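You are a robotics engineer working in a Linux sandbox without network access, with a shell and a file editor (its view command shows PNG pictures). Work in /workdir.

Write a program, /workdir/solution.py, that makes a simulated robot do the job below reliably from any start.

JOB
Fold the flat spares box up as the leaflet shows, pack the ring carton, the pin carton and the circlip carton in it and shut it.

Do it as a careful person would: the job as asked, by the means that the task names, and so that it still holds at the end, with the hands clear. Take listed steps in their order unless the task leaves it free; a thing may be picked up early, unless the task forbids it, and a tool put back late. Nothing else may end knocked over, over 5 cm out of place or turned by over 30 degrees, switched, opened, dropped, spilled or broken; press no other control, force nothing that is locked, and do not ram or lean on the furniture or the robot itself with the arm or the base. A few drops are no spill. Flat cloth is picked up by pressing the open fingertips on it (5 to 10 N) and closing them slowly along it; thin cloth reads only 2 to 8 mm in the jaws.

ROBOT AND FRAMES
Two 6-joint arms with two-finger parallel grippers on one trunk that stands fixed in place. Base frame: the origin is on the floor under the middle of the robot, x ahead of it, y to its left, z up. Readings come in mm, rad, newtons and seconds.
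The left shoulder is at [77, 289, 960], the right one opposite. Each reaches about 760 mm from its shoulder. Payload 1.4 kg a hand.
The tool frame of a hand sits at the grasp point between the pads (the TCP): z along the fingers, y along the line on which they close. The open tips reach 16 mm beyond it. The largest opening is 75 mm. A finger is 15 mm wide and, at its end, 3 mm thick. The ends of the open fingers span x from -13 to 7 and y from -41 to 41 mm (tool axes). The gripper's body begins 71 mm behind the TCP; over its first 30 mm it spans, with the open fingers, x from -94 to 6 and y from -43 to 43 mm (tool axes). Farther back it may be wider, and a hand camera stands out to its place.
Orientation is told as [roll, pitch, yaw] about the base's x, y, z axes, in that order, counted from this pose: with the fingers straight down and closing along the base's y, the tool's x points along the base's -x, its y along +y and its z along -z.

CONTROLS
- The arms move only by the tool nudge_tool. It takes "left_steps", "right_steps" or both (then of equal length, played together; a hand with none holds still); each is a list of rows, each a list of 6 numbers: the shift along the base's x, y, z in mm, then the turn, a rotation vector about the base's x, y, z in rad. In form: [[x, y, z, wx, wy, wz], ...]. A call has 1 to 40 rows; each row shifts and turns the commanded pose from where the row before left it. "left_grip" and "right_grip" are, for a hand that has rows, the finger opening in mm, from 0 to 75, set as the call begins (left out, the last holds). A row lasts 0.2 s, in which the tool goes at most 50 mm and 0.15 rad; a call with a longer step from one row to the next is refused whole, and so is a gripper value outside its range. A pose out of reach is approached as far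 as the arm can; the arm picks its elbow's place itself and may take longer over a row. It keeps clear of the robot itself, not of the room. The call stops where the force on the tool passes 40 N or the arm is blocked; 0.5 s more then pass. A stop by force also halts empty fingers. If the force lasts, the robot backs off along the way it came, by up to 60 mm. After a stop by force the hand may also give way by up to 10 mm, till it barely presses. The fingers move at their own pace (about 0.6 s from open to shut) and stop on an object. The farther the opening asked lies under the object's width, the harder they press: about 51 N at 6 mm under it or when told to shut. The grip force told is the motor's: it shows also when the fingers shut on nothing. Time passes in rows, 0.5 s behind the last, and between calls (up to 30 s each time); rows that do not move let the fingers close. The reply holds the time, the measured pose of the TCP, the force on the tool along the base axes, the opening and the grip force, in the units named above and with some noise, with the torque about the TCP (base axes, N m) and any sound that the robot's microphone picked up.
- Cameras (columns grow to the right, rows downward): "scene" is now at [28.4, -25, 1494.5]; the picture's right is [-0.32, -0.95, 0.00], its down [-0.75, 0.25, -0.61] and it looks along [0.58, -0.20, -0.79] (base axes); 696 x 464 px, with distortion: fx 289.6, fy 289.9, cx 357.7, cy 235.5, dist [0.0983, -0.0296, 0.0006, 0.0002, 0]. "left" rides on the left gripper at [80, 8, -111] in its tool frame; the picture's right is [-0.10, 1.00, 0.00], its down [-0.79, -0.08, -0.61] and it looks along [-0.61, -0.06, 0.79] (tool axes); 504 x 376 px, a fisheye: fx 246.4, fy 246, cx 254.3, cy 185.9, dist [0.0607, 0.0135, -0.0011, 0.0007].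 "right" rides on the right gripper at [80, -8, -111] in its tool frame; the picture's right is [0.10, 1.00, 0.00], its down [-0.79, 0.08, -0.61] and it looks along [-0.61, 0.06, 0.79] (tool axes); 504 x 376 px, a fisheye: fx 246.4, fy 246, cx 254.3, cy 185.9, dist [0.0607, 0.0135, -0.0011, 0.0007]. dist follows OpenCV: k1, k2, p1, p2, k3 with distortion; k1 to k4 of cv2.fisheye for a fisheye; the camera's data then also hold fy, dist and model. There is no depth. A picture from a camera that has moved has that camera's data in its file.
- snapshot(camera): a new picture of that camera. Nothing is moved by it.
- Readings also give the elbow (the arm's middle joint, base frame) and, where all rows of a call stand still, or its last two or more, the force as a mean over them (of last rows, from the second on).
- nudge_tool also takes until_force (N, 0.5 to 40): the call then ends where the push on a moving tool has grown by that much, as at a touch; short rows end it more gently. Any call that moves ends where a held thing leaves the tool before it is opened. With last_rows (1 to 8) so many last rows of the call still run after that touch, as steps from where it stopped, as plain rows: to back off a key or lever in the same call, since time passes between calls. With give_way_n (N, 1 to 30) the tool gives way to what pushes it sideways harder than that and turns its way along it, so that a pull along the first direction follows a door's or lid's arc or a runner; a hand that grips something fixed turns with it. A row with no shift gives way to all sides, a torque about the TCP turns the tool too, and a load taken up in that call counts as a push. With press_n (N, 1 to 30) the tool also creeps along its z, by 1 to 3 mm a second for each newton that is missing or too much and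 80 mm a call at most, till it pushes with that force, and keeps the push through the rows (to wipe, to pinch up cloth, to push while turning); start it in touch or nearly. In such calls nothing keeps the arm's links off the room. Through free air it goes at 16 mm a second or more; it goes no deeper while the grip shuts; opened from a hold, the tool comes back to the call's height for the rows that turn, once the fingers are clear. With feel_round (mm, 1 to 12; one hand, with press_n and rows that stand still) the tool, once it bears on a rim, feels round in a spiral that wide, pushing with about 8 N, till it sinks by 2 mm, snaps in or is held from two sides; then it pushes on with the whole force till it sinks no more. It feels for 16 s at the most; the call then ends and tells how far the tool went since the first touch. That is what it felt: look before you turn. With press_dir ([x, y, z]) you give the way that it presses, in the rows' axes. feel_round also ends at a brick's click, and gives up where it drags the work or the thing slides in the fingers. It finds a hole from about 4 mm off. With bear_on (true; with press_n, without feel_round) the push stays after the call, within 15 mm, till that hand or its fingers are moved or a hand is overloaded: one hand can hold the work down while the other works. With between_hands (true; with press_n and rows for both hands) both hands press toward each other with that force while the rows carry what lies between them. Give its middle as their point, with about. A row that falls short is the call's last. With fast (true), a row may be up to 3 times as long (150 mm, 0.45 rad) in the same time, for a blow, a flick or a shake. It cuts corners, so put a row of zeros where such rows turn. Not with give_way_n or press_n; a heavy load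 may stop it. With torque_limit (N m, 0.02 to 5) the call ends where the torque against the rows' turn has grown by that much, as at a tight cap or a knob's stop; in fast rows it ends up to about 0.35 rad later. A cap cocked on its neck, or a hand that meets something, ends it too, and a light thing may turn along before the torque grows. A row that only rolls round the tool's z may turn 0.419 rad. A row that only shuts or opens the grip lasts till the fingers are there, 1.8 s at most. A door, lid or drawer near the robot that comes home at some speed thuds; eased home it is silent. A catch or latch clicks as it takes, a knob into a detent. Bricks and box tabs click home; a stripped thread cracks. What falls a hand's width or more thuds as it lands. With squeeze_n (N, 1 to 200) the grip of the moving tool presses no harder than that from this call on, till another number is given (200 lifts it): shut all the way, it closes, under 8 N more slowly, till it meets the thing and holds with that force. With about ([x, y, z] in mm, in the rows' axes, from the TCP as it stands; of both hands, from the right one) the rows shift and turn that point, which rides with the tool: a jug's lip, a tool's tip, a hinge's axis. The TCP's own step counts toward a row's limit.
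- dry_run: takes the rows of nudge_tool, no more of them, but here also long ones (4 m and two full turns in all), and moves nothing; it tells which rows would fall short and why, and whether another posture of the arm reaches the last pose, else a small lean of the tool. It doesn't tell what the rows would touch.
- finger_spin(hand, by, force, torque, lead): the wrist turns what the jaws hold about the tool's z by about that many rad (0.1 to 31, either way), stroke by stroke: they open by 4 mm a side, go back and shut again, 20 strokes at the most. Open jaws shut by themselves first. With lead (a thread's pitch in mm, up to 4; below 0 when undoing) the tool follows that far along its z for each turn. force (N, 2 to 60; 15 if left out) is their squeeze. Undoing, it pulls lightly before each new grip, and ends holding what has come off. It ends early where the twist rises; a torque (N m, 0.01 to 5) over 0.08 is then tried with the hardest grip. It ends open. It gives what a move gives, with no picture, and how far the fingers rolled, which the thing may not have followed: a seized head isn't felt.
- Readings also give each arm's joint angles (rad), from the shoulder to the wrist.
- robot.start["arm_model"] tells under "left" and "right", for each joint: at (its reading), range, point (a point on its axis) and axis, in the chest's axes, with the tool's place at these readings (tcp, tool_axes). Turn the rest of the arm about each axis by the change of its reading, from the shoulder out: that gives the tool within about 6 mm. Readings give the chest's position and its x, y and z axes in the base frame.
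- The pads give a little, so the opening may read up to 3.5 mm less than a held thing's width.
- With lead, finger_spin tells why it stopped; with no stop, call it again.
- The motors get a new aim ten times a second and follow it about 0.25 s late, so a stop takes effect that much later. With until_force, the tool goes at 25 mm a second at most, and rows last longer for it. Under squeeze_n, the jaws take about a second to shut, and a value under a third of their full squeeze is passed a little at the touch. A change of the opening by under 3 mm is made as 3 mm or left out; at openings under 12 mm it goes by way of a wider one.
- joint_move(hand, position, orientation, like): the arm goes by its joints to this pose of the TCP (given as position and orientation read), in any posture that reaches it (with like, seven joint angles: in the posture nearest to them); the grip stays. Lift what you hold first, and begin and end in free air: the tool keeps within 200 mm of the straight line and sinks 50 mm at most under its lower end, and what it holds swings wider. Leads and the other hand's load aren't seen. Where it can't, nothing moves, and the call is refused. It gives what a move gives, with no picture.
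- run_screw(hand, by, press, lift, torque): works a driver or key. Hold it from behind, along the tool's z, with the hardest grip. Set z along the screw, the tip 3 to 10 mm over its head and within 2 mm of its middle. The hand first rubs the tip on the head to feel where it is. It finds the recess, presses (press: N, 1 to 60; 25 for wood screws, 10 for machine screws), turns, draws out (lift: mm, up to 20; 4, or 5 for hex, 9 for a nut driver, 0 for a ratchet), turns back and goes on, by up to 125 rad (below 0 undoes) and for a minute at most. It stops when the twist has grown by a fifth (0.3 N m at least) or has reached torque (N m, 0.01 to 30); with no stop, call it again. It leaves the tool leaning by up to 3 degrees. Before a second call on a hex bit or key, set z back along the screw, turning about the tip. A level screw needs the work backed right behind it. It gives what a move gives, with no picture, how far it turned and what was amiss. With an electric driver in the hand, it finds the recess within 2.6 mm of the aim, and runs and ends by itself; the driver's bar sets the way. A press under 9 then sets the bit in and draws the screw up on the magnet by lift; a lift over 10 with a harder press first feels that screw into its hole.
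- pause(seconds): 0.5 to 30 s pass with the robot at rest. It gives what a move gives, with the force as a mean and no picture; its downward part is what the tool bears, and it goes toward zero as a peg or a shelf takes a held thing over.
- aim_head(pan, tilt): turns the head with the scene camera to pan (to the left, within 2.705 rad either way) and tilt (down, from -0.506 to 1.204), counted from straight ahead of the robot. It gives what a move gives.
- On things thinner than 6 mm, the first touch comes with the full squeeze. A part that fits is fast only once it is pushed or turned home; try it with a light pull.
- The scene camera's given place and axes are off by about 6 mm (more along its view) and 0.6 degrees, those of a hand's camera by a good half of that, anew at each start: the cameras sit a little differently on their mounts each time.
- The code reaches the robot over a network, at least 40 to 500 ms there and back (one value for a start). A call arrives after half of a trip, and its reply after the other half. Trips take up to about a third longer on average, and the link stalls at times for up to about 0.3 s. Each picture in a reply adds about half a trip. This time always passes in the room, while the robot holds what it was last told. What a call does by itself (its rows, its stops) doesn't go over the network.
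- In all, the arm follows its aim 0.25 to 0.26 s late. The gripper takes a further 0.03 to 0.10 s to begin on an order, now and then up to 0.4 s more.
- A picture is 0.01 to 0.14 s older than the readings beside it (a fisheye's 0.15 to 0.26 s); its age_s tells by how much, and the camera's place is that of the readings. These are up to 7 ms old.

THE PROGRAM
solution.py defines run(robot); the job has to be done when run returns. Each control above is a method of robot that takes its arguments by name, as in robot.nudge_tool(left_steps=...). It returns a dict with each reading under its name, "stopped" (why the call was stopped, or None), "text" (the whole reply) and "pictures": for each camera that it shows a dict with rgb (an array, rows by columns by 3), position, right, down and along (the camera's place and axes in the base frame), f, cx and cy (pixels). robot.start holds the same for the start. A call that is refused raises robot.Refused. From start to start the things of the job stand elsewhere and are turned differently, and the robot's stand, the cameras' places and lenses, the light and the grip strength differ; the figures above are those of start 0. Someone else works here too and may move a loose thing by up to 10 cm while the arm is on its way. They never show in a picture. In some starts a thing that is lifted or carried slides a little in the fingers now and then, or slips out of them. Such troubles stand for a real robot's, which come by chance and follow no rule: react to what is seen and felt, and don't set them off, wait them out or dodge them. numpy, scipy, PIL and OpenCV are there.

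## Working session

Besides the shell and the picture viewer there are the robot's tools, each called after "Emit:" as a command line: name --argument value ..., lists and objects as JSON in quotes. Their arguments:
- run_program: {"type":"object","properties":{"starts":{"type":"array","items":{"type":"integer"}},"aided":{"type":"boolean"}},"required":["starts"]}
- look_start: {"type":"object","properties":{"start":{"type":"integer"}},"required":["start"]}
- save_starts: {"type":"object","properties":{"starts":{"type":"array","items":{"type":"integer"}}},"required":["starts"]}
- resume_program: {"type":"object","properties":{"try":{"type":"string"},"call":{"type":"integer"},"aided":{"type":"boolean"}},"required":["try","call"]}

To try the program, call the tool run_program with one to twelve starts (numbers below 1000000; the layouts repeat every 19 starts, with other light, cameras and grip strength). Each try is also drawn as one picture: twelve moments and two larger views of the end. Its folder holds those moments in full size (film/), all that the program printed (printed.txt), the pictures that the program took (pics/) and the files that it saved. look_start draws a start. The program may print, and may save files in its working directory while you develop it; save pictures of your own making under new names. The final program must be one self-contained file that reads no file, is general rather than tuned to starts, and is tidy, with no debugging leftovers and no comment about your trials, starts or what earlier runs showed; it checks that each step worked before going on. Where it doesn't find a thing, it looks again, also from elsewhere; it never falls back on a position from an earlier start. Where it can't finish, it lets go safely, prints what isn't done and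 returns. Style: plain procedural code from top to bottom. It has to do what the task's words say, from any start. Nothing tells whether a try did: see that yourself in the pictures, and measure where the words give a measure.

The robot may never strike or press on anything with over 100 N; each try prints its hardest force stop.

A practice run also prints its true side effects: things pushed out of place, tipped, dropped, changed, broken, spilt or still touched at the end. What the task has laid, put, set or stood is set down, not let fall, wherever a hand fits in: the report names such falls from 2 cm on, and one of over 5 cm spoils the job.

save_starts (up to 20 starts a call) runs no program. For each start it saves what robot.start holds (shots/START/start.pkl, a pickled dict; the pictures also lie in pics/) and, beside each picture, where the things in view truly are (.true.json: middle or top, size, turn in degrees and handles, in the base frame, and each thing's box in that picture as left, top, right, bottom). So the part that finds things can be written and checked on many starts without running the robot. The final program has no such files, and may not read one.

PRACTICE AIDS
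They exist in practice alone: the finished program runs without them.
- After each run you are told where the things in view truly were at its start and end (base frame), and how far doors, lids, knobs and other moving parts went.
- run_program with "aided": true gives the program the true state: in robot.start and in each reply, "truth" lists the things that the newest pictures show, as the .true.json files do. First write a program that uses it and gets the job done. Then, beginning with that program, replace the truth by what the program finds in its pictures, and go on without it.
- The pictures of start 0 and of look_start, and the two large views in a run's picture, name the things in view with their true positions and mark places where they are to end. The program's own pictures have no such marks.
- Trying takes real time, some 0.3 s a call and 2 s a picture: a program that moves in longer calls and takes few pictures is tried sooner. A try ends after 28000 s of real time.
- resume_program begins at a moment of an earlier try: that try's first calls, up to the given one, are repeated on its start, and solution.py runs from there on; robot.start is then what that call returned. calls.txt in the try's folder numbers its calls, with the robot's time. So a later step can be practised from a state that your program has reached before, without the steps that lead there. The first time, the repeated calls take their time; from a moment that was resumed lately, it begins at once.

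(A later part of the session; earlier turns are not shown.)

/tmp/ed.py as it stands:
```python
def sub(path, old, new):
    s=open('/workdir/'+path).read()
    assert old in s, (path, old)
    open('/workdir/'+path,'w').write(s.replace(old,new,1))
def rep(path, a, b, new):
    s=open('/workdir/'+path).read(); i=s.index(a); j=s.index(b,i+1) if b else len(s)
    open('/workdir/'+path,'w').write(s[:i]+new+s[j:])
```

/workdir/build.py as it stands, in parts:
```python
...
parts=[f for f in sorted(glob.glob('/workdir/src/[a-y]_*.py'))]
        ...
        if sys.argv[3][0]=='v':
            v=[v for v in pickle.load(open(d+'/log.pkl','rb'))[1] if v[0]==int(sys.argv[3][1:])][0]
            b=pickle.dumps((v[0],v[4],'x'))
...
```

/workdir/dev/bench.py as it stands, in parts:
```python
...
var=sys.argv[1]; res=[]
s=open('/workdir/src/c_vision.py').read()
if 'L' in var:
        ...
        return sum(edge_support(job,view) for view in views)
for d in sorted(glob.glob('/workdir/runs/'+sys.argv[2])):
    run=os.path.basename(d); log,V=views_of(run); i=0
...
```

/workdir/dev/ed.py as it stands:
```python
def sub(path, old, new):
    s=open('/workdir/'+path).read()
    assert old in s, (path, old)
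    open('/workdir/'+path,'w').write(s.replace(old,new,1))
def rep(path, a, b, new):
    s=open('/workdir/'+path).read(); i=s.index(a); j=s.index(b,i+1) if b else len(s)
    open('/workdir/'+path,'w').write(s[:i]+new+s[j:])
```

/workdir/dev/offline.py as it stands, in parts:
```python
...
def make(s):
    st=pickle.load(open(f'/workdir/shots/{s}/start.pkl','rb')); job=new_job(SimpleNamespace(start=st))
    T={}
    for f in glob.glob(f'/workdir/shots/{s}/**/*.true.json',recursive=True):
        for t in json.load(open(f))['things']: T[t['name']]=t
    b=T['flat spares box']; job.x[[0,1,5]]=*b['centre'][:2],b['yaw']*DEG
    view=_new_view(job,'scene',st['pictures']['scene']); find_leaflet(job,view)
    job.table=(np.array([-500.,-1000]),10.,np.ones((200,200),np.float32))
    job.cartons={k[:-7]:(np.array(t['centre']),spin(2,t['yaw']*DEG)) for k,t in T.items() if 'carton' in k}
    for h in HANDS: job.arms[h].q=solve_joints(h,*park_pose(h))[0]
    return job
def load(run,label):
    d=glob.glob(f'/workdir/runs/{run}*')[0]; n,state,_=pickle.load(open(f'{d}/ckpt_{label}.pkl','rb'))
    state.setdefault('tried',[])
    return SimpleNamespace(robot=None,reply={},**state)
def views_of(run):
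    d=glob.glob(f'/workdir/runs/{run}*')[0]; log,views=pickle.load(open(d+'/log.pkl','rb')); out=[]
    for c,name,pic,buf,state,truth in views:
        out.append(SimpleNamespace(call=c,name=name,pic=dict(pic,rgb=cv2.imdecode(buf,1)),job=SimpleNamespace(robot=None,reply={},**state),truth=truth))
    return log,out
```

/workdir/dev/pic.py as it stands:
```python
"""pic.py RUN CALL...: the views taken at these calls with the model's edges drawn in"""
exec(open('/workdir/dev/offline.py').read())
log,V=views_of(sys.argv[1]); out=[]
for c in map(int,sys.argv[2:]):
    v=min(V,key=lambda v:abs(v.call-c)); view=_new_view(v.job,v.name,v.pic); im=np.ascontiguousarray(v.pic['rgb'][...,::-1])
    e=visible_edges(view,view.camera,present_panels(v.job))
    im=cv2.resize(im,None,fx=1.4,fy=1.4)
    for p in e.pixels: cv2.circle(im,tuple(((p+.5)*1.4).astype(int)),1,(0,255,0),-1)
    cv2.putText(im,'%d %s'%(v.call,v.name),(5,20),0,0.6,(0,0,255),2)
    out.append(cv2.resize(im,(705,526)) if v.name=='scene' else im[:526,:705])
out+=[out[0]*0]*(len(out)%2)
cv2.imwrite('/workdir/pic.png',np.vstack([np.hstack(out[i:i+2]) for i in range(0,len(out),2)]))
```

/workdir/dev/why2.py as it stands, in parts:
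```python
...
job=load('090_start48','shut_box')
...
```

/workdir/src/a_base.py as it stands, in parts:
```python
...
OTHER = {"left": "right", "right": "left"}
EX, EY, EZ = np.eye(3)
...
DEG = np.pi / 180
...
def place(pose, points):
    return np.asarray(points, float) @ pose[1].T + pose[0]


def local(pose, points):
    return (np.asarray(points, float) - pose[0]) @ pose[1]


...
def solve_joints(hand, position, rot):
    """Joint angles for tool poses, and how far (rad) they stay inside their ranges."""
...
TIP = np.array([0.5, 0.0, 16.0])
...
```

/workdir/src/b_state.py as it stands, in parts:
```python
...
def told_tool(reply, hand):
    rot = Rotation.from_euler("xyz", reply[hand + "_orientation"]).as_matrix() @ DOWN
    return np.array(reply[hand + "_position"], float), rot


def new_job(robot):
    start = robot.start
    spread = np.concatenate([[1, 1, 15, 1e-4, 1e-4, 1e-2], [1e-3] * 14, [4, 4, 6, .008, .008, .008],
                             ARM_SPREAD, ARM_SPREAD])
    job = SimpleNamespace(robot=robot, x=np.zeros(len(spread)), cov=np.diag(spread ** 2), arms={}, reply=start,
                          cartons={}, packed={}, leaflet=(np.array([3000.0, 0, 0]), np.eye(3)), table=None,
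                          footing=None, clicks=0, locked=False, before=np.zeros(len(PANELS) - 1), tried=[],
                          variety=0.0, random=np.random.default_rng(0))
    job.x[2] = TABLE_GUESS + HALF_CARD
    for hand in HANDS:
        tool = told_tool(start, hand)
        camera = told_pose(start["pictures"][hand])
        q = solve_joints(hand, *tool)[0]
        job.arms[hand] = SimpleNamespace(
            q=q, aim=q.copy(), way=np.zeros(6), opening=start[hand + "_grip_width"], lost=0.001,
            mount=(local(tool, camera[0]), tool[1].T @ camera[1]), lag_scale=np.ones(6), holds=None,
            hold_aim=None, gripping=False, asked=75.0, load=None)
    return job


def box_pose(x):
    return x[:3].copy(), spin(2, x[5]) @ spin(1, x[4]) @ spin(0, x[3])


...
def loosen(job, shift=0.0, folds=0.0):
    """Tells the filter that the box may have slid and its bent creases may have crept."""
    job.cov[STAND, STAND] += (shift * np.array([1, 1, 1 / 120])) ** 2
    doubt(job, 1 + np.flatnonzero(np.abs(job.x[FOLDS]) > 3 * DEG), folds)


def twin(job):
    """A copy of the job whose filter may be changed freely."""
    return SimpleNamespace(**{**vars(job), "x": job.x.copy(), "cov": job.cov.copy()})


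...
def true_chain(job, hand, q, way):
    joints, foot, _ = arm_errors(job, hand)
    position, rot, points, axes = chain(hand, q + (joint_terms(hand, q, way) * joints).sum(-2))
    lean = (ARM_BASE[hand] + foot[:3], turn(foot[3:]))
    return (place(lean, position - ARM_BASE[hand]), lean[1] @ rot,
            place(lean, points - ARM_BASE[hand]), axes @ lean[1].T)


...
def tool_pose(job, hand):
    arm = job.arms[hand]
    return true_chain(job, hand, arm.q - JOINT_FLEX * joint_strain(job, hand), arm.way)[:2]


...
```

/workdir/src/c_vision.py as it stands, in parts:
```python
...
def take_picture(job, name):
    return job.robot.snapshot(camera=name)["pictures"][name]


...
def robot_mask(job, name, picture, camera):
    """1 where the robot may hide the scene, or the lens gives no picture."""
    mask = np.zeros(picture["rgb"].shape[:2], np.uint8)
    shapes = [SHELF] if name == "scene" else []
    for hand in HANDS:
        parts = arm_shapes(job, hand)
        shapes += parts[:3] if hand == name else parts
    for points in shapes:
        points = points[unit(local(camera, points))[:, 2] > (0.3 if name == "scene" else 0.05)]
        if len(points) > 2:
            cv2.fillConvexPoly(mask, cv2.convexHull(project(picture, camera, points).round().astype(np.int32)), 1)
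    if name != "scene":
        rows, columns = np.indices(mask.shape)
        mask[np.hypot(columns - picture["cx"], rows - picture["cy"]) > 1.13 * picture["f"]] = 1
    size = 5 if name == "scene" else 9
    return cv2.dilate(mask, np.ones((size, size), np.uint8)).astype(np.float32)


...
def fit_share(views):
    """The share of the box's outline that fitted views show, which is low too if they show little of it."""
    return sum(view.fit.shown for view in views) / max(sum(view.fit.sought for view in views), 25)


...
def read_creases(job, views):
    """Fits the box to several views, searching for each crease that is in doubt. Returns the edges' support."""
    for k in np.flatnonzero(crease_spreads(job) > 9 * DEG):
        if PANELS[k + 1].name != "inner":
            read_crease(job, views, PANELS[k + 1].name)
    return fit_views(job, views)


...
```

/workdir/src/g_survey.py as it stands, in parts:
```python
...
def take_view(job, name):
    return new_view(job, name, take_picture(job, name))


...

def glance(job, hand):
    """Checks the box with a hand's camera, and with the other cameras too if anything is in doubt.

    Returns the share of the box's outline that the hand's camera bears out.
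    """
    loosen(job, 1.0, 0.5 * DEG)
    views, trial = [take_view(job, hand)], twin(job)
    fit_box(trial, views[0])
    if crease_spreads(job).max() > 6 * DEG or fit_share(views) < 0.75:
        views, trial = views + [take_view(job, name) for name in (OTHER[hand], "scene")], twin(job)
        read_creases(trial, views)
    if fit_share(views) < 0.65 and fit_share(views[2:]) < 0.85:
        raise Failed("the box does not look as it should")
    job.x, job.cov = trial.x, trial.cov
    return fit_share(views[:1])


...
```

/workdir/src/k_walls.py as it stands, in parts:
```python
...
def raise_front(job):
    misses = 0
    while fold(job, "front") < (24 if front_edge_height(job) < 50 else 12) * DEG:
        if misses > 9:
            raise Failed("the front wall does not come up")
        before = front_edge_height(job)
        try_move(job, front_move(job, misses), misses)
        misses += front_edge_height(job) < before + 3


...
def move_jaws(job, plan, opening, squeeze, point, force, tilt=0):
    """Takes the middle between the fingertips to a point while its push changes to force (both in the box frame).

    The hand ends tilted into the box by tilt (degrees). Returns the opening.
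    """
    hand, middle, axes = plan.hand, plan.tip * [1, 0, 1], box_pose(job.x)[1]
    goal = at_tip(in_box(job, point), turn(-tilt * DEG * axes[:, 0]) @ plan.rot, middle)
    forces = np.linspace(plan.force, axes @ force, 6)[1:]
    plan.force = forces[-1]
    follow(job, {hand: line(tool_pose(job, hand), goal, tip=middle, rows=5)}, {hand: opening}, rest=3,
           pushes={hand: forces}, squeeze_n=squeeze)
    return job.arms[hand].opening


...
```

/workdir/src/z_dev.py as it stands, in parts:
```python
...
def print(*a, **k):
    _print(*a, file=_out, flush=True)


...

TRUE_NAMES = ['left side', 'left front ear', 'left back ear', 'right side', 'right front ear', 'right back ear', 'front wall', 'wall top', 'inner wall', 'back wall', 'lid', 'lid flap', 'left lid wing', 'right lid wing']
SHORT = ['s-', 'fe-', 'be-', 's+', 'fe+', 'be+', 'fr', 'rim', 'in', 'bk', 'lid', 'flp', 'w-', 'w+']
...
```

```bash
cd /workdir; cat src/f_clear.py; grep -n "load" src/*.py | grep -v "gravity_load\|m_pack\|b_state.py:.*load" | cut -c1-170
```

```text
# ---------------------------------------------------------------- keeping clear

FINGER_BALLS = np.array([[x, y, z, r] for xs, y, z, r in (
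    ((-4, 3), 1.4, 13, 3), ((-8.5, -2.5, 3.5), 1.9, 7, 3.5), ((-13.5, -5.5, 3), 3, 0, 4.5),
    ((-20.5, -9, 2.5), 4.2, -9, 5.5), ((-28, -13, 2), 5.8, -20, 7), ((-39.5, -19.5, 0.5), 8.3, -34, 9.5),
    ((-63, -42, -21, -1.5), 12, -51, 13)) for x in xs])
BODY_BALLS = np.array([[x, y, -79, 18] for x in (-78, -52, -26, -1) for y in (-31, 0, 31)]
                      + [[-44, 0, z, 36] for z in (-115, -150, -180)]
                      + [[88, 0, -122, 32], [50, 0, -120, 13], [22, 0, -120, 16]])
# Rows: the joint at which a link begins, a share of its length, the radius, and a shift along the wrist's axis.
LINK_BALLS = np.array([[3, 1, 32, 85], [3, 1, 33, 45], [3, 0.5, 42, 0], [3, 0, 45, 0], [2, 0.85, 42, 0],
                       [2, 0.65, 45, 0], [2, 0.45, 50, 0], [2, 0.22, 60, 0], [2, 0, 68, 0], [1, 0.7, 48, 0],
                       [1, 0.45, 48, 0]])
RADII = np.concatenate([FINGER_BALLS[:, 3], FINGER_BALLS[:, 3], BODY_BALLS[:, 3], LINK_BALLS[:, 2]])
FINGER_SIDE = np.repeat([1, -1, 0], [len(FINGER_BALLS)] * 2 + [len(BODY_BALLS) + len(LINK_BALLS)])
NEAR_TIP = np.concatenate([FINGER_BALLS[:, 2] > -12] * 2 + [np.zeros(len(BODY_BALLS) + len(LINK_BALLS), bool)])
CAMERA_BALL = 2 * len(FINGER_BALLS) + len(BODY_BALLS) - 3
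COARSE = ~NEAR_TIP | (RADII == 4.5)
SHELF_POSE, SHELF_HALF = (np.array([0.0, 0.0, 852.0]), np.eye(3)), np.array([168.0, 425.0, 28.0])
WIDE, PINCH_OPENING = 75.0, 38.0


def arm_balls(hand, q, position, rot, opening):
    """Middles of the balls that cover a hand at these poses, and its arm."""
    fingers = [FINGER_BALLS[:, :3] * [1, side, 1] for side in (1, -1)]
    spread = (rot[..., 1] * np.asarray(opening)[..., None] / 2)[..., None, :] * FINGER_SIDE[:-len(LINK_BALLS), None]
    points, axes = chain(hand, q)[2:]
    first, share = LINK_BALLS[:, 0].astype(int), LINK_BALLS[:, 1:2]
    links = points[..., first, :] * (1 - share) + points[..., first + 1, :] * share + axes[..., 4:5, :] * LINK_BALLS[:, 3:]
    return np.concatenate([position[..., None, :] + spread + turned(rot, np.vstack(fingers + [BODY_BALLS[:, :3]])), links], -2)


def present_balls(job, hand):
    arm = job.arms[hand]
    return arm_balls(hand, arm.q, *tool_pose(job, hand), arm.opening)


def shelf_gaps(balls):
    gaps = block_gaps(SHELF_POSE, SHELF_HALF, balls) - RADII - 6
    gaps[..., -2:] = np.inf
    return gaps


def room_gaps(job, balls):
    """Each ball's distance from the table, the robot's shelf, the leaflet and the loose cartons."""
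    gaps = np.minimum(shelf_gaps(balls) + RADII, thing_gaps(job, balls))
    own_arm = np.linalg.norm(balls[..., -6:, :] - balls[..., CAMERA_BALL, None, :], axis=-1) - RADII[-6:]
    gaps[..., CAMERA_BALL] = np.minimum(gaps[..., CAMERA_BALL], own_arm.min(-1, initial=999))
    return np.minimum(gaps, np.where(NEAR_TIP, np.inf, balls[..., 2] - job.x[2] - HALF_CARD)) - RADII


def card_gaps(poses, balls, touched=(), touching=NEAR_TIP):
    """Each ball's distance from the raised panels. Balls marked in touching may meet the touched ones;
    a name with ~ before it is left out altogether."""
    gaps = np.full(balls.shape[:-1], 99.0)
    heights = balls[..., 2] - RADII
    for panel, pose in zip(PANELS, poses):
        top = (panel.corners @ pose[1][2, :2]).max() + pose[0][2]
        if top > poses[0][0][2] + 2 and "~" + panel.name not in touched:
            near = (heights < top + 25) & ~(touching & (panel.name in touched))
            gaps[near] = np.minimum(gaps[near], panel_distance(panel, pose, balls[near]))
    return np.where(gaps < 99, gaps - RADII, gaps)


def arms_gap(balls, others):
    """Least distance of each set of balls from the sets of the other arm."""
    a = balls[..., COARSE, :].astype(np.float32)
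    b = others[..., COARSE, :].reshape(-1, 3).astype(np.float32)
    squares = (a * a).sum(-1)[..., None] + (b * b).sum(-1) - 2 * a @ b.T
    gaps = np.sqrt(np.maximum(squares, 0)) - np.resize(RADII[COARSE], len(b)).astype(np.float32)
    return (gaps.min(-1) - RADII[COARSE]).min(-1)


def crowding(gap, least, ample):
    """A cost that is 0 for an ample gap, 1 for the least that will do, and soon far more below it."""
    short = np.maximum(ample - gap, 0) / (ample - least)
    return short ** 2 + 30 * np.maximum(short - 1, 0)


def aimed_balls(hand, q, forces, opening):
    """The balls where the motors aim while they push, which the robot keeps clear of itself, and the joints' room."""
    aims = q + push_offset(hand, q, forces)
    return arm_balls(hand, aims, *chain(hand, aims)[:2], opening), np.minimum(aims - JOINT_LOW, JOINT_HIGH - aims).min(-1)


def path_costs(job, hand, positions, rots, opening, stages, forces, touched=(), touching=NEAR_TIP):
    """Rates candidate paths (first axis). stages has the panels' poses at each step (second axis)."""
    q, room = motor_joints(job, hand, positions, rots)
    costs = crowding(room.min(1), 0.06, 0.35) + 40 * (np.abs(np.diff(q, axis=1)) > 1.2).any((1, 2))
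    keep = np.flatnonzero(costs < 6)
    balls = arm_balls(hand, q[keep], positions[keep], rots[keep], opening)
    gaps = room_gaps(job, balls)
    for k, poses in enumerate(stages):
        gaps[:, k] = np.minimum(gaps[:, k], card_gaps(poses, balls[:, k], touched, touching))
    costs = costs[keep] + crowding((gaps / np.where(FINGER_SIDE != 0, 1.0, 2.0)).min((1, 2), initial=99), 3, 10)
    keep, balls, costs = keep[costs < 8], balls[costs < 8], costs[costs < 8]
    aimed, room = aimed_balls(hand, q[keep], np.broadcast_to(forces, q.shape[:2] + np.shape(forces)[-1:])[keep], opening)
    costs += crowding(room.min(1), 0.03, 0.12) + crowding(shelf_gaps(aimed).min((1, 2), initial=99), 6, 22)
    costs += crowding(MOST_LEAD - lead_size(aimed[..., 0, :] - balls[..., 0, :]).max(1, initial=0), -8, 20)
    costs += job.variety * job.random.random(len(costs))
    return SimpleNamespace(keep=keep, costs=costs, balls=balls, aimed=aimed)


def hand_gaps(job, hand, q, opening, poses):
    """The balls of a free hand at these joint positions, and its clearance at each."""
    position, rot = true_chain(job, hand, q, 0.0)[:2]
    balls = arm_balls(hand, q, position, rot, opening)
    gaps = np.minimum(room_gaps(job, balls), card_gaps(poses, balls)).min(1)
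    gaps = np.minimum(gaps, (balls[:, NEAR_TIP, 2].min(1) - table_height(job) - 6))
    if job.arms[hand].load is not None:
        load = position[:, None] + turned(rot, job.arms[hand].load)
        apart = [panel_distance(panel, pose, load) for panel, pose in zip(PANELS, poses)]
        gaps = np.minimum(gaps, np.min(apart + [thing_gaps(job, load), load[..., 2] - table_height(job)], (0, 2)))
    other = job.arms[OTHER[hand]]
    aimed = aimed_balls(OTHER[hand], other.aim, np.zeros(3), other.opening)[0]
    return balls, np.minimum(gaps, arms_gap(balls, np.array([present_balls(job, OTHER[hand]), aimed])) - 12)


def random_step(job, hand, q):
    """Joint positions near q, more often higher up and nearer to where the hand parks."""
    random = job.random
    position, rot = true_chain(job, hand, q, 0.0)[:2]
    home = motor_joints(job, hand, *park_pose(hand))[0]
    way = (EZ * random.uniform(0.2, 1) + unit((ARM_BASE[hand] - position) * [1, 1, 0]) * random.uniform(0, 0.7)
           + random.normal(0, 0.35, 3) * [1, 1, 0])
    step, room = motor_joints(job, hand, position + random.uniform(20, 110) * way, rot)
    if room < 0.1 or random.random() < 0.3:
        step = q + (home - q) * random.uniform(0, 0.5, 6) + random.normal(0, 0.08, 6) - [0, 0.1, 0, 0, 0, 0]
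    return np.clip(step, JOINT_LOW + [0.1, 0.1, 0.45, 0.1, 0.1, 0.1], JOINT_HIGH - 0.1)


def find_route(job, hand, goal, opening, detour):
    """Joint positions through which the hand gets clear of everything to the joints goal."""
    start, poses = job.arms[hand].q, present_panels(job)
    ends, end_gaps = hand_gaps(job, hand, np.array([start, goal]), opening, poses)

    def clear(a, b, slack):
        balls, gaps = hand_gaps(job, hand, np.linspace(a, b, int(np.abs(b - a).max() / 0.04) + 2), opening, poses)
        need = np.linalg.norm(balls[:, None] - ends, axis=-1).max(-1) * 0.2 + np.minimum(end_gaps, 15) - 3
        return (gaps >= np.minimum(need.min(1), 18) - slack).all()

    trees, route = ([[start]], [[goal]]), [start, goal]
    for attempt in range(1200):
        slack = attempt / 100
        if attempt == 0 and not detour and clear(start, goal, slack):
            break
        tree, other = trees[attempt % 2], trees[1 - attempt % 2]
        branch = tree[job.random.integers(len(tree))]
        step = random_step(job, hand, branch[-1])
        if clear(branch[-1], step, slack):
            tree.append(branch + [step])
            meeting = other[job.random.integers(len(other) // 2, len(other))]
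            if clear(step, meeting[-1], slack):
                route = (tree[-1] + meeting[::-1])[::1 - 2 * (attempt % 2)]
                break
    else:
        raise Failed(f"no clear way was found for the {hand} hand")
    short = [0, 1] if detour else [0]
    while short[-1] < len(route) - 1:
        short.append(next((k for k in range(len(route) - 1, short[-1] + 1, -1)
                           if clear(route[short[-1]], route[k], slack)), short[-1] + 1))
    return [route[k] for k in short]


def route_poses(job, hand, route):
    """Poses along a route of joint positions, one for each row, that slow down toward its end."""
    fine = np.concatenate([np.linspace(a, b, 30) for a, b in zip(route, route[1:])])
    tips = chain(hand, fine)[0]
    length = np.r_[0, np.cumsum(np.maximum(np.abs(np.diff(fine, axis=0)).max(1) / 0.1,
                                           np.linalg.norm(np.diff(tips, axis=0), axis=1) / 34) + 1e-6)]
    share = np.sin(np.linspace(0, 1.25, int(length[-1] * 1.2) + 3)[1:]) / np.sin(1.25)
    q = np.stack([np.interp(share * length[-1], length, fine[:, j]) for j in range(6)], 1)
    return true_chain(job, hand, q, 0.0)[:2]


def travel(job, hand, pose, grip=None):
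    """Takes a free hand to a pose by a clear route, and by another if the robot declines the first."""
    goal, room = motor_joints(job, hand, *pose)
    if room < -0.03:
        raise Failed(f"the {hand} hand cannot reach where it is needed")
    for attempt in range(3):
        opening = job.arms[hand].opening
        route = find_route(job, hand, goal, opening if grip is None else max(grip, opening), attempt)
        stopped = follow(job, {hand: route_poses(job, hand, route)}, {hand: grip}, free=True)
        if not stopped:
            return
        if stopped != "out of reach":
            break
    raise Failed(f"the {hand} hand was stopped on its way")


def stand_off(job, hand, distance=30.0):
    """Lets go, and draws a hand back from what it touches."""
    arm = job.arms[hand]
    position, rot = tool_pose(job, hand)
    ways = [EZ - 0.6 * rot[:, 2], EZ + unit((ARM_BASE[hand] - position) * [1, 1, 0]), -rot[:, 2]]
    if arm.gripping or arm.opening > arm.asked + 3:
        send(job, {hand: arm.q[None]}, rest=1)
        open_jaws(job, hand, min(max(PINCH_OPENING, arm.opening + 12), WIDE))
        ways, distance = ways[-1:] + ways, max(distance, 45)
    arm.holds = None
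    for way in ways:
        goal = (position + distance * unit(way), rot)
        if motor_joints(job, hand, *goal)[1] > 0:
            follow(job, {hand: line(tool_pose(job, hand), goal, 12)}, free=True)
            return


def park(job, hand):
    if job.arms[hand].holds is not None:
        stand_off(job, hand)
    if np.linalg.norm(tool_pose(job, hand)[0] - park_pose(hand)[0]) > 40:
        travel(job, hand, park_pose(hand))


src/e_motion.py:174:            arm.gripping, arm.load = False, None
src/f_clear.py:110:    if job.arms[hand].load is not None:
src/f_clear.py:111:        load = position[:, None] + turned(rot, job.arms[hand].load)
src/f_clear.py:112:        apart = [panel_distance(panel, pose, load) for panel, pose in zip(PANELS, poses)]
src/f_clear.py:113:        gaps = np.minimum(gaps, np.min(apart + [thing_gaps(job, load), load[..., 2] - table_height(job)], (0, 2)))
src/z_dev.py:68:    DEV.calls, state, step = pickle.loads(base64.b64decode(blob))
```

```bash
cd /workdir; python3 - <<'E'
exec(open('/workdir/dev/offline.py').read())
for run,cs in (('114_start121',(552,553,554)),('114_start124',(513,514,515))):
    log,V=views_of(run); print([(v.call,v.name) for v in V if cs[0]-2<=v.call<=cs[-1]])
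E
python3 dev/pic.py 114_start121 552 553 554 578
```

```text
[(552, 'right'), (553, 'left'), (554, 'scene')]
[(513, 'right'), (514, 'left'), (515, 'scene')]
```

View /workdir/pic.png

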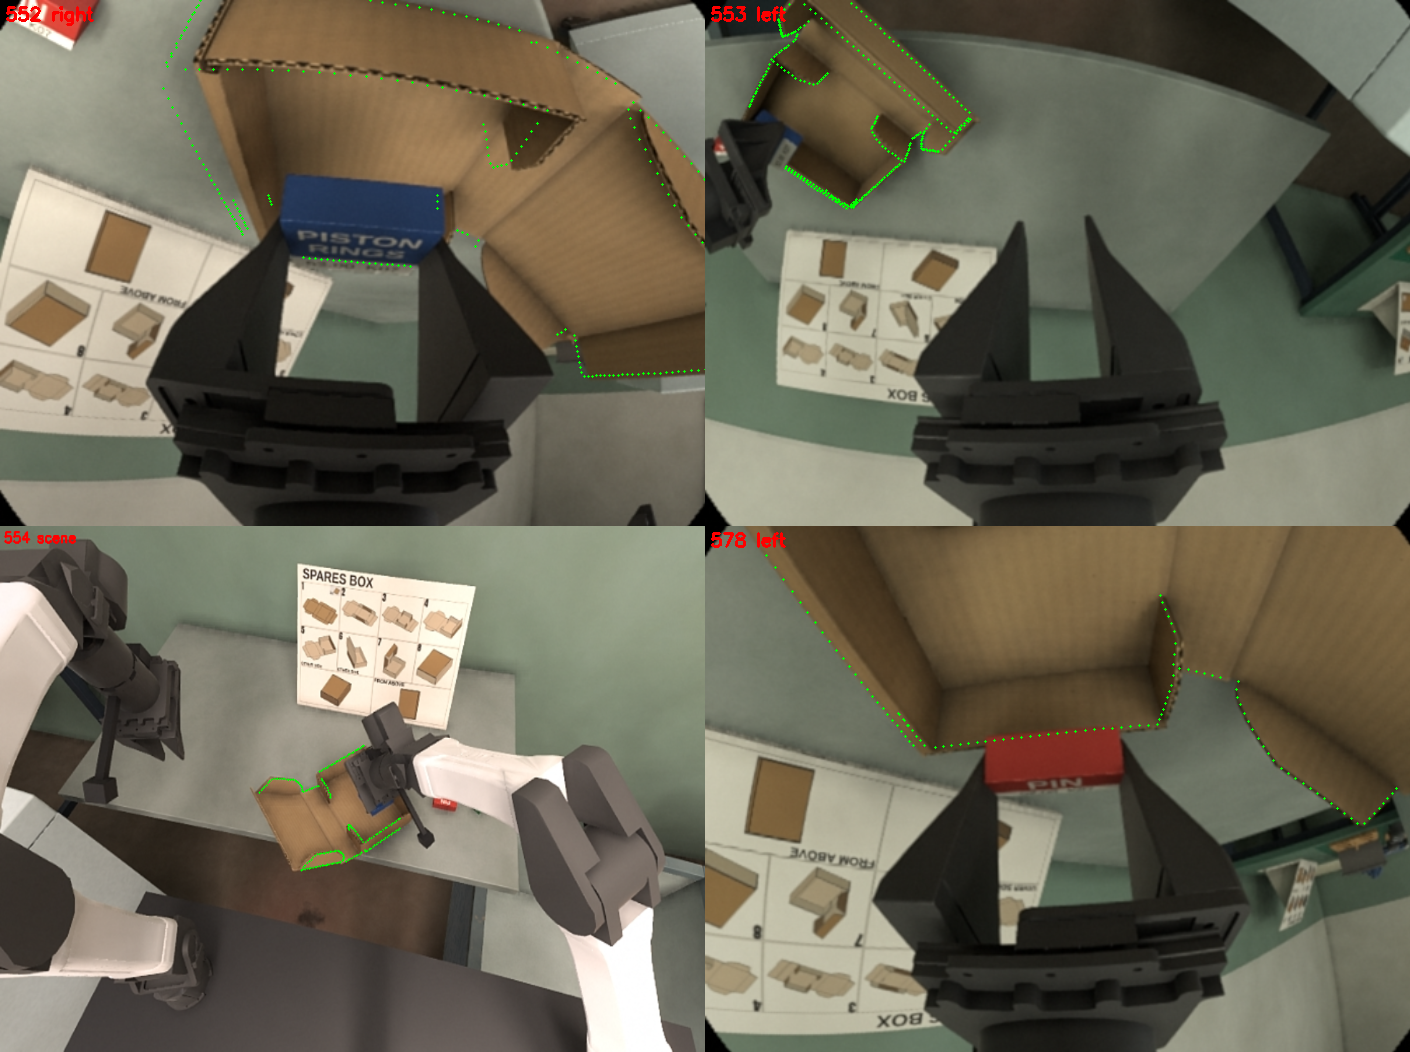

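```bash
cd /workdir; cat > /tmp/e.py <<'E'
exec(open('/workdir/dev/ed.py').read())
sub('src/c_vision.py','''        shapes += parts[:3] if hand == name else parts
''','''        shapes += parts[:3] if hand == name else parts
        if job.arms[hand].load is not None:
            shapes.append(place(tool_pose(job, hand), job.arms[hand].load))
''')
sub('src/g_survey.py','''        views, trial = views + [take_view(job, name) for name in (OTHER[hand], "scene")], twin(job)
        read_creases(trial, views)
''','''        views += [take_view(job, name) for name in (OTHER[hand], "scene")]
        trial = best_fit(job, views, [(0, 0), (6, 4 * DEG)])
''')
sub('src/g_survey.py','''def glance(job, hand):''','''def best_fit(job, views, leeways):
    """A copy of the job that is fitted to the views. Each leeway (shift, creases) is tried till one fits well."""
    fits = []
    for shift, folds in leeways:
        trial = twin(job)
        loosen(trial, shift, folds)
        fits.append((read_creases(trial, views), trial, [view.fit for view in views]))
        if min(fit_share(views), fit_share(views[:1])) > 0.8:
            break
    _, trial, found = max(fits, key=lambda fit: fit[0])
    for view, fit in zip(views, found):
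        view.fit = fit
    return trial


def glance(job, hand):''')
E
python3 /tmp/e.py; ./build.py all; grep -v '^$' runs/114_start120/out.txt | sed -n '/--- raise_front/,$p' | cut -c1-170
```

```text
--- raise_front at call 265, clock 559
 265 >> pry inner: l 0.0/2.4 at [ -15. -171.] z [   0.   -0. -100.] hold [0, 0] [ -0.   0. 100.] var 0.0 0s
 267 l 75/99 box 423 107 y0 (+0 -3 -1) be- 85/115MISS s+ 79/54MISS
 278 l 73/89 box 423 107 y0 (-0 -3 -1) be- 85/115MISS s+ 78/53MISS rim 3
 278 >> slide l at [-102.3  -30.    24. ] from [423. 104.  -1.] to [425.  45.   0.]
 280 l 59/76 box 423 107 y0 (-1 -4 -1) be- 85/115MISS s+ 78/54MISS
 283 !! the box did not follow the hand  s- 92 TILT 2
 291 A 214/214 box 427 49 y3 (-0 -4 -1) s- 76 be- 85/119MISS
 291 >> pry inner: r 0.0/4.6 at [ -15. -171.] z [ 14.  -1. -99.] hold [0, 0] [  0.  -0. 100.] var 1.0 9s
 293 r 99/105 box 427 49 y3 (+0 -3 -1) be- 85/119MISS
 304 r 86/107 box 427 46 y3 (-1 -4 -1) be- 85/119MISS rim 11/18
 304 >> lift inner: r 0.2/1.5 at [ -15. -171.] z [ 32.   7. -95.] hold [-32.  40.] [ 23. -72. -65.] var 1.0 1s
 309 r 90/101 box 427 46 y3 (-0 -3 -1) be- 85/119MISS
       pushed 99% 2.8 N  s- 70 fe- 80 fe+ 82 fr 66 rim 25 in 11
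 327 r 32/91 box 428 46 y3 (-1 -3 -1) s- 70/77 fe- 71 be- 85/119MISS fe+ 79/83 fr 36 rim 13/16 in 4
--- lock_front at call 327, clock 717
 327 >> roll inner: r 0.0/0.4 at 0 z [ 13.  -0. -99.] hold [-32.  40.] [0. 0. 0.] var 0.0 1s
 329 r 82/91 box 428 46 y3 (-2 -3 -1) s- 70/77 be- 85/119MISS
       pushed 94% 8.9 N  fe- 130 s+ 70 fe+ 131 fr 100 rim 48 in 13
 374 !! the box does not look as it should  s- 79 fe- 80 s+ 79 fe+ 80 fr 57 rim 37 in 66
 374 r 68/91 box 428 47 y3 (-2 -4 -1) s- 79/89 fe- 80/90 be- 83/119MISS s+ 79/89 fe+ 80/90 fr 57/90MISS rim 37/80MISS in 66/99MISS
 382 A 270/271 box 427 47 y3 (+0 -3 -0) fe- 80/91 be- 82/122MISS rim 37/60MISS in 66/44MISS
 382 >> roll inner: r 0.1/1.0 at 0 z [ 13.  -0. -99.] hold [-32.  40.] [ 16. -43. -89.] var 0.5 1s
 388 r 64/122 box 427 47 y3 (+0 -3 -0) be- 82/122MISS rim 37/61MISS in 66/44MISS
       pushed 42% 4.3 N  fe- 112 fe+ 110 fr 82 in 63
 411 !! the inner wall was not caught  s- 72 fe- 77 s+ 75 fe+ 79 fr 57 rim 17 in 33
 419 A 216/225 box 427 47 y3 (-0 -2 -0) s- 72/102MISS fe- 77/105MISS be- 81/119MISS rim 17/51MISS in 33/6MISS
 419 >> roll inner: r 0.2/1.5 at 0 z [ 13.  -0. -99.] hold [ 0. 40.] [ 12. -67. -74.] var 1.0 1s
 425 r 57/127 box 427 46 y3 (+0 -2 +0) s- 72/97MISS fe- 77/105MISS be- 81/118MISS fe+ 79/116MISS rim 17/52MISS in 33/6MISS
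       pushed 95% 8.3 N  s- 78 fe- 113 s+ 78 fe+ 109 fr 94 rim 28 in 55
 454 r 20/54 box 428 46 y3 (-0 -2 +0) s- 76/89MISS fe- 78/90 be- 81/118MISS s+ 78/89 fe+ 80/90 fr 55/89MISS rim 31/80MISS in 70/99MISS
 454 !! the inner wall has sprung open 
 462 A 278/279 box 426 47 y3 (+0 -3 -0) s- 76/91MISS fe- 78/88 be- 81/120MISS rim 31/59MISS in 70/43MISS
 462 >> roll inner: r 0.4/1.9 at -12 z [ 26.  -0. -97.] hold [-32.  40.] [ 22. -73. -65.] var 1.5 1s
 468 r 97/147 box 426 47 y3 (+0 -3 -0) s- 76/91MISS fe- 78/88 be- 81/120MISS rim 31/57MISS in 70/45MISS
       pushed 57% 5.3 N  s- 80 fe- 115 fe+ 109 fr 84
 487 !! the inner wall was not caught  s- 72 fe- 77 s+ 75 fe+ 79 fr 37 rim 20 in 42
 495 A 214/214 box 426 46 y3 (-1 -3 -0) s- 72/90MISS fe- 77/109MISS be- 80/117MISS rim 20/53MISS in 42/16MISS
 495 >> roll inner: r 0.6/1.9 at -12 z [ 13.  -0. -99.] hold [ 0. 40.] [ 12. -67. -74.] var 2.0 1s
 501 r 60/102 box 426 46 y3 (-1 -2 -0) s- 72/89MISS fe- 77/108MISS be- 80/117MISS fr 44 rim 20/52MISS in 42/16MISS
       pushed 86% 8.3 N  s- 76 fe- 112 fe+ 108 fr 94 rim 26 in 51
 529 r 4/49 box 426 47 y4 (+0 -3 -1) s- 77/90MISS fe- 79/89 be- 80/117MISS s+ 78/89 fe+ 80/90 fr 56/90MISS rim 32/80MISS in 70/99MISS
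 529 !! the inner wall has sprung open 
 537 A 278/278 box 426 48 y4 (-1 -3 -1) s- 77/92MISS fe- 79/89 be- 80/113MISS rim 32/59MISS in 70/44MISS
 537 >> roll inner: r 0.4/1.6 at 0 z [ 26.  -0. -97.] hold [ 0. 40.] [ 15. -43. -89.] var 2.5 1s
 543 r 54/100 box 426 48 y4 (-1 -3 -1) s- 77/92MISS fe- 79/89 be- 80/113MISS rim 32/59MISS in 70/45MISS
       pushed 63% 10.6 N  s- 87 fe- 126 s+ 86 fe+ 122 fr 92 in 66
 571 r 11/59 box 426 48 y4 (+0 -3 -0) s- 78/90MISS fe- 80/90 be- 80/113MISS s+ 78/89 fe+ 80/89 fr 56/89MISS rim 32/80MISS in 71/99MISS
 571 !! the inner wall has sprung open 
 579 A 277/278 box 425 49 y4 (+0 -3 -0) s- 78/93MISS fe- 80/89 be- 80/112MISS rim 32/60MISS in 71/44MISS
 579 !! the inner wall's tabs have not clicked home 
Traceback (most recent call last):
  File "solution.py", line 3255, in run
  File "solution.py", line 2537, in lock_front
<run_path>.Failed: the inner wall's tabs have not clicked home
--- fail at call 579, clock 1262
```

```bash
cd /workdir; grep -v '^$' runs/114_start120/out.txt | sed -n '/--- fold_ears/,/--- raise_front/p' | tail -14 | cut -c1-170; python3 dev/pic.py 114_start120 263 264 265 374 380 381
```

```text
 216 l 87/89 box 425 47 y-13 (-1 -2 -1) be- 85
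 216 >> slide l at [-106.7  -30.    24. ] from [424.  45. -14.] to [425. 105.  -0.]
 220 l 78/83 box 425 47 y-13 (-2 -3 -2)
 228 l 86/88 box 422 107 y0 (+4 +0 -1) s- 76/72
 228 >> stroke back ear+: l 2.7/3.3 at [141. 114.] z [ -4. -69. -72.] hold [-32. -20.] [ 13.  15. -98.] var 0.0 5s
 233 l 62/72 box 422 107 y0 (+5 -4 -0)
       pushed 100% 0.9 N  be+ 140
 246 l 62/90 box 423 107 y0 (+1 -2 -1) s+ 69/60 be+ 81/89
 246 >> stroke side+: l 0.1/0.5 at [145.   0.] z [ 23. -24. -94.] hold [-32. -20.] [0. 0. 0.] var 0.0 1s
 248 l 55/68 box 423 107 y0 (-1 -2 -1) s+ 69/61 be+ 81/88
       pushed 93% 2.2 N  s+ 92
 257 l 37/63 box 423 107 y0 (-1 -2 -1) s+ 79/50MISS
 265 A 203/236 box 423 107 y0 (-1 -3 -1) be- 85/114MISS s+ 79/54MISS
--- raise_front at call 265, clock 559
```

View /workdir/pic.png

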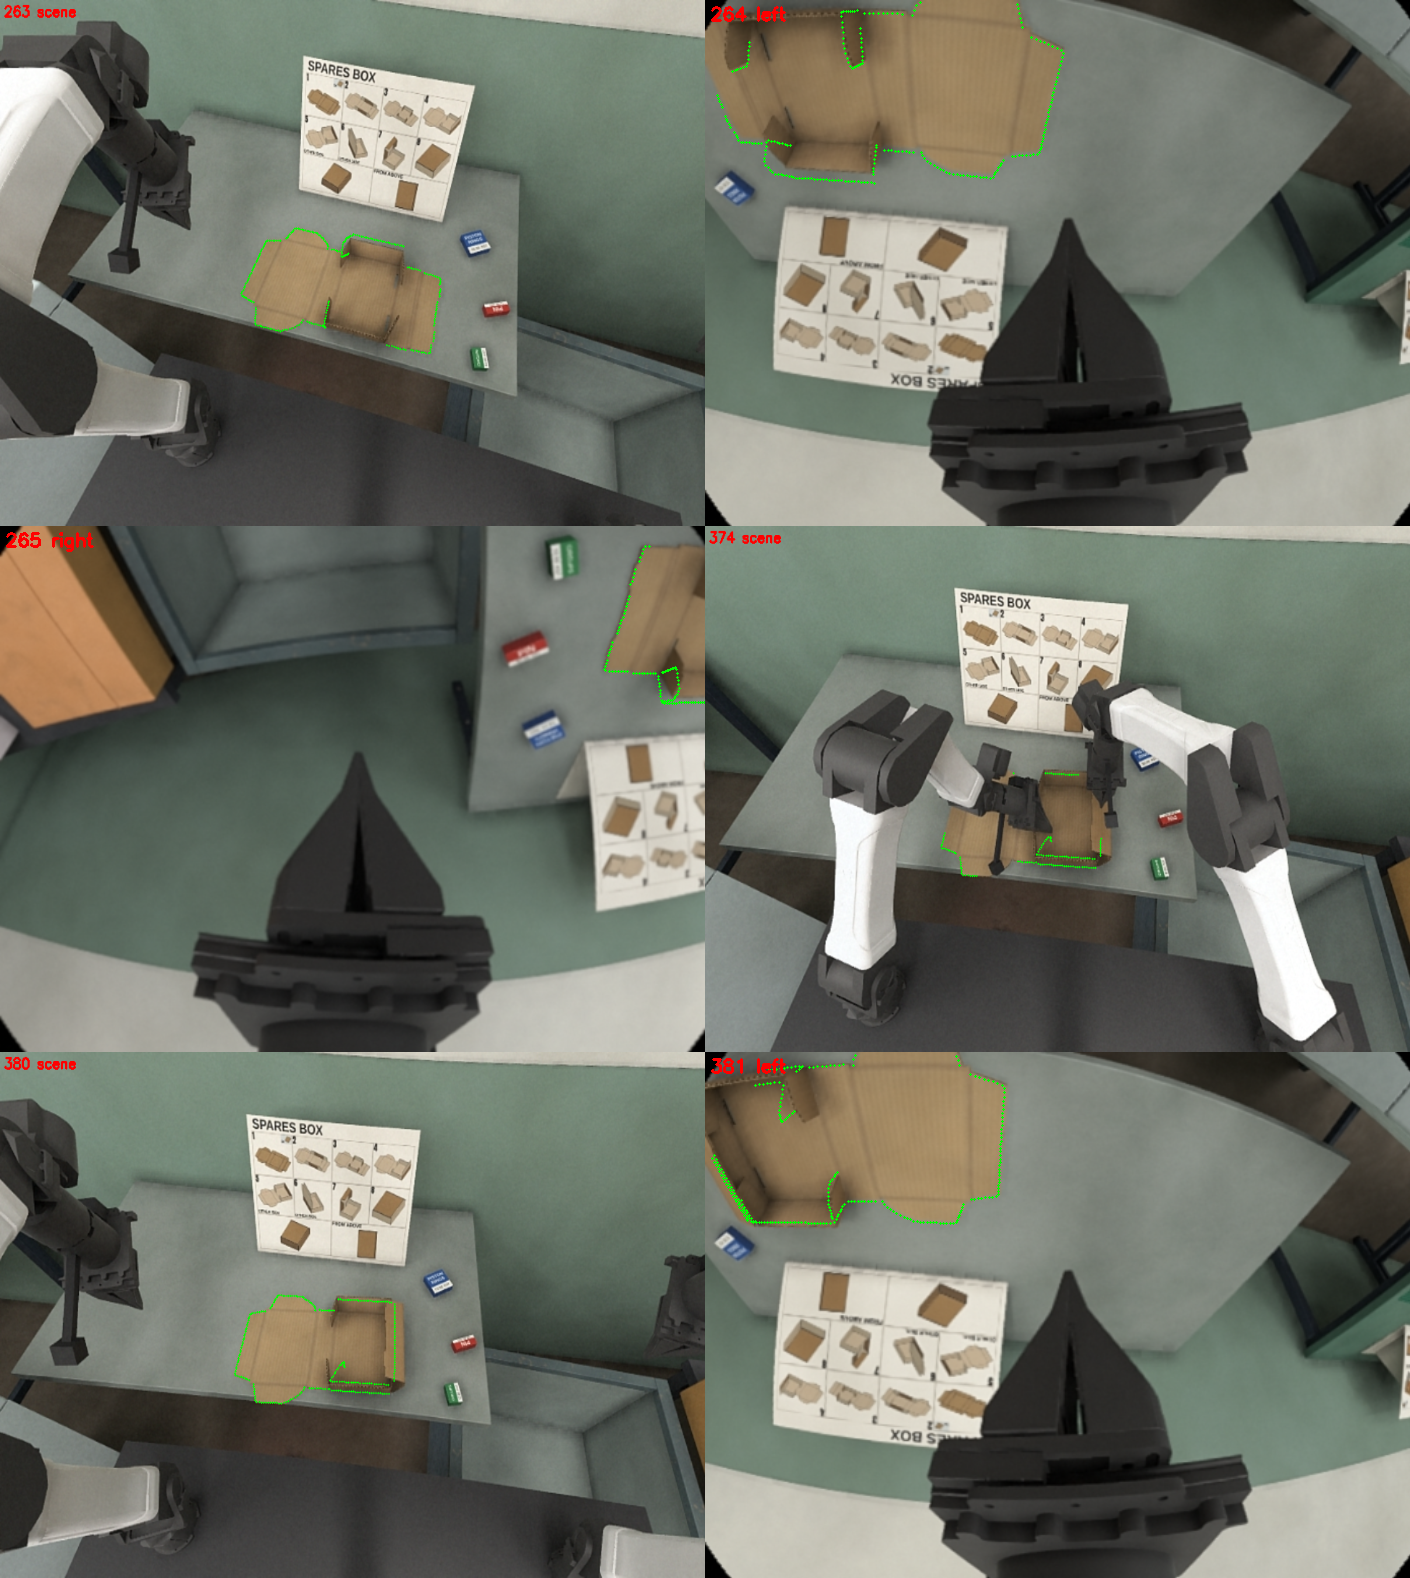

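```bash
cd /workdir; cat > dev/rolltrace.py <<'E'
"""rolltrace.py RUN FIRST LAST"""
exec(open('/workdir/dev/offline.py').read())
log,V=views_of(sys.argv[1]); a,b=int(sys.argv[2]),int(sys.argv[3])
job=[v for v in V if v.call<=a+3][-1].job; B=box_pose(job.x); out=[]
for c,n,kw,r in log:
    if a<=c<=b and n!='snapshot':
        T={t['name'].replace('flat spares box ',''):t.get('now') for t in r.get('truth',[]) or []}
        h=sys.argv[4] if len(sys.argv)>4 else 'right'
        q=solve_joints(h,*told_tool(r,h))[0]; p,R=true_chain(job,h,q,job.arms[h].way)[:2]; w=r[h+'_grip_width']
        tip=local(B,place((p,R),TIP+np.sign(R[:,1]@B[1][:,1])*EY*w/2))
        f=lambda k:'%.0f'%T[TRUE_NAMES[SHORT.index(k)]] if T.get(TRUE_NAMES[SHORT.index(k)]) is not None else '-'
        print(c,'v%.0f z%.0f w%.0f'%(tip[1],tip[2],w),'s',f('s-'),f('s+'),'e',f('fe-'),f('fe+'),'F',f('fr'),f('rim'),f('in'),'click'*r['text'].count('click'))
E
python3 dev/rolltrace.py 114_start120 330 372 | paste - - | column -t -s$'\t'; echo; python3 dev/rolltrace.py 114_start120 426 452 | paste - - | column -t -s$'\t'
```

```text
bash: column: command not found
bash: column: command not found
```

```bash
cd /workdir; python3 dev/rolltrace.py 114_start120 330 372 | paste - - ; echo; python3 dev/rolltrace.py 114_start120 432 452 | paste - -
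```

```text
330 v-149 z46 w66 s 70 76 e 71 79 F 36 13 4 	331 v-138 z56 w66 s 70 76 e 71 79 F 43 14 4 
332 v-126 z62 w66 s 70 76 e 71 79 F 49 16 6 	333 v-112 z69 w66 s 69 76 e 75 79 F 57 17 6 
334 v-97 z73 w66 s 69 76 e 79 82 F 65 19 7 	335 v-81 z75 w66 s 69 75 e 83 84 F 74 19 7 
336 v-69 z76 w66 s 69 75 e 87 87 F 83 19 7 	337 v-54 z74 w66 s 69 75 e 101 104 F 94 20 7 
338 v-43 z67 w66 s 69 74 e 114 126 F 98 33 12 	339 v-39 z61 w66 s 70 73 e 125 134 F 100 43 13 
340 v-38 z59 w66 s 71 71 e 129 133 F 100 47 13 	341 v-37 z59 w66 s 71 70 e 129 131 F 100 48 13 
342 v-37 z58 w66 s 71 70 e 130 131 F 100 48 13 	343 v-47 z68 w66 s 70 70 e 114 114 F 97 39 9 
344 v-47 z68 w66 s 70 70 e 113 112 F 97 38 8 	345 v-42 z61 w66 s 73 73 e 120 119 F 97 48 12 
346 v-44 z54 w66 s 75 75 e 124 124 F 97 53 13 	347 v-44 z53 w66 s 77 78 e 127 127 F 96 60 13 
348 v-44 z52 w66 s 79 79 e 129 129 F 96 62 13 	349 v-44 z52 w66 s 80 80 e 130 130 F 95 65 12 
350 v-47 z66 w66 s 78 79 e 105 103 F 92 50 7 	351 v-49 z67 w66 s 78 79 e 103 101 F 91 50 7 
352 v-44 z59 w66 s 81 81 e 107 105 F 92 57 12 	353 v-47 z54 w66 s 81 82 e 107 106 F 92 57 18 
354 v-47 z50 w66 s 83 83 e 109 107 F 92 60 25 	355 v-47 z49 w66 s 85 85 e 109 107 F 92 63 27 
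356 v-47 z48 w66 s 86 86 e 109 107 F 91 65 27 	357 v-46 z63 w66 s 86 84 e 94 95 F 91 54 18 
358 v-46 z64 w66 s 86 84 e 93 95 F 91 52 17 	359 v-43 z51 w66 s 86 86 e 97 98 F 91 68 26 
360 v-52 z39 w66 s 86 86 e 93 93 F 90 62 74 	361 v-50 z11 w66 s 87 87 e 90 90 F 89 61 100 
362 v-57 z9 w21 s 87 88 e 90 90 F 89 62 107 	363 v-48 z10 w24 s 87 87 e 90 90 F 89 61 101 
364 v-63 z7 w8 s 88 88 e 90 90 F 90 63 117 	365 v-60 z4 w9 s 88 88 e 90 90 F 90 65 115 
366 v-59 z4 w11 s 88 88 e 90 90 F 91 66 114 	367 v-59 z3 w12 s 88 88 e 90 90 F 91 67 113 
368 v-59 z2 w14 s 88 88 e 90 90 F 91 67 112 	369 v-56 z1 w74 s 88 88 e 90 90 F 90 66 113 
370 v-71 z59 w75 s 82 82 e 83 83 F 60 39 69 	371 v-71 z78 w0 s 79 79 e 80 80 F 57 37 66 

432 v-43 z59 w66 s 76 77 e 112 107 F 94 25 52 	433 v-43 z59 w66 s 76 78 e 112 108 F 94 26 54 
434 v-43 z58 w66 s 77 78 e 113 108 F 94 27 55 	435 v-43 z57 w66 s 78 78 e 113 109 F 94 28 55 
436 v-50 z65 w66 s 77 79 e 95 88 F 85 28 55 	437 v-50 z65 w66 s 77 79 e 94 88 F 85 28 55 
438 v-41 z55 w66 s 80 80 e 102 95 F 91 24 68 	439 v-45 z52 w66 s 81 80 e 102 96 F 91 25 71 
440 v-51 z40 w66 s 83 83 e 89 89 F 88 35 92 	441 v-50 z32 w66 s 84 84 e 89 89 F 88 39 98 
442 v-56 z25 w22 s 86 86 e 90 90 F 89 45 108 	443 v-58 z3 w24 s 88 88 e 90 90 F 90 51 119 
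444 v-68 z5 w8 s 88 88 e 90 90 F 91 58 121 	445 v-65 z2 w9 s 88 88 e 90 90 F 90 60 120 
446 v-64 z2 w11 s 88 88 e 90 90 F 91 60 119 	447 v-64 z2 w12 s 88 88 e 90 90 F 91 60 119 
448 v-63 z2 w14 s 88 88 e 90 90 F 91 60 119 	449 v-61 z2 w74 s 88 88 e 90 90 F 90 60 119 
450 v-81 z59 w75 s 80 80 e 81 81 F 56 33 75 	451 v-72 z80 w0 s 76 78 e 78 80 F 55 31 70 
```

```bash
cd /workdir; cat > dev/rollsum.py <<'E'
"""rollsum.py GLOB: rim angles through each roll"""
import sys,glob,pickle,numpy as np
for d in sorted(glob.glob('/workdir/runs/'+sys.argv[1])):
    log,_=pickle.load(open(d+'/log.pkl','rb')); seq=[]; on=False; first=None; top=0; pre=None
    for c,n,kw,r in log:
        if n=='snapshot': continue
        T={t['name'].replace('flat spares box ',''):t.get('now') for t in r.get('truth',[]) or []}
        rim,inn,fr=T.get('wall top'),T.get('inner wall'),T.get('front wall')
        if rim is None or inn is None or fr is None: continue
        if fr>80 and first is None: first=(rim,inn,T.get('left side',0),T.get('right side',0))
        if first and not on:
            if inn<60: top=max(top,rim); pre=(rim,inn)
            elif rim+inn>125: on=True; seq=[]
        if on:
            w=min(r['left_grip_width'],r['right_grip_width']) if 0 else kw.get('squeeze_n','')
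            seq.append('%.0f%s%s'%(rim,'*'*r['text'].count('click'),'(%s)'%w if w and w!=200 else ''))
            if kw.get('squeeze_n')==200: break
    print(d[14:],'start %.0f/%.0f s %.0f %.0f'%first,'top %.0f pre %.0f/%.0f'%(top,*pre),' '.join(seq))
E
python3 dev/rollsum.py '11[34]*'
```

```text
113_start87 start 14/5 s 71 73 top 99 pre 99/48 97 94(25) 95(25) 72(30) 76(30) 80**(30) 80
113_start88 start 11/5 s 73 71 top 99 pre 97/58 95(25) 82(25) 70(30) 75(30) 78(30) 78(30) 78(30) 78
113_start89 start 17/7 s 74 75 top 98 pre 98/31 96 95(25) 83(25) 70(30) 75(30) 80**(30) 80
113_start90 start 20/6 s 72 72 top 98 pre 98/35 97 96(25) 95(25) 70(30) 74(30) 78(30) 80**(30) 80
113_start91 start 28/6 s 69 71 top 98 pre 98/20 97 94(25) 95(25) 72(30) 77(30) 80**(30) 80
113_start92 start 17/8 s 72 73 top 98 pre 98/60 97 96(25) 95(25) 70(30) 75(30) 81**(30) 80
113_start93 start 14/6 s 71 74 top 97 pre 97/27 96 95(25) 81(25) 72(30) 73(30) 74(30) 74(30) 75(30) 76
113_start94 start 35/7 s 78 69 top 98 pre 98/56 94 94(25) 92(25) 72(30) 74(30) 77(30) 79**(30) 79
113_start95 start 11/5 s 72 74 top 99 pre 99/42 96 87(25) 88(25) 72(30) 74(30) 78(30) 78 78
113_start96 start 17/7 s 70 74 top 93 pre 93/27 96 92(25) 92(25) 70(30) 76(30) 80**(30) 80
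113_start97 start 11/5 s 73 74 top 99 pre 99/46 97 96(25) 79(25) 72(30) 74(30) 77(30) 80**(30) 80Traceback (most recent call last):
  File "/workdir/dev/rollsum.py", line 18, in <module>
    print(d[14:],'start %.0f/%.0f s %.0f %.0f'%first,'top %.0f pre %.0f/%.0f'%(top,*pre),' '.join(seq))
                 ~~~~~~~~~~~~~~~~~~~~~~~~~~~~~^~~~~~
TypeError: must be real number, not NoneType
```

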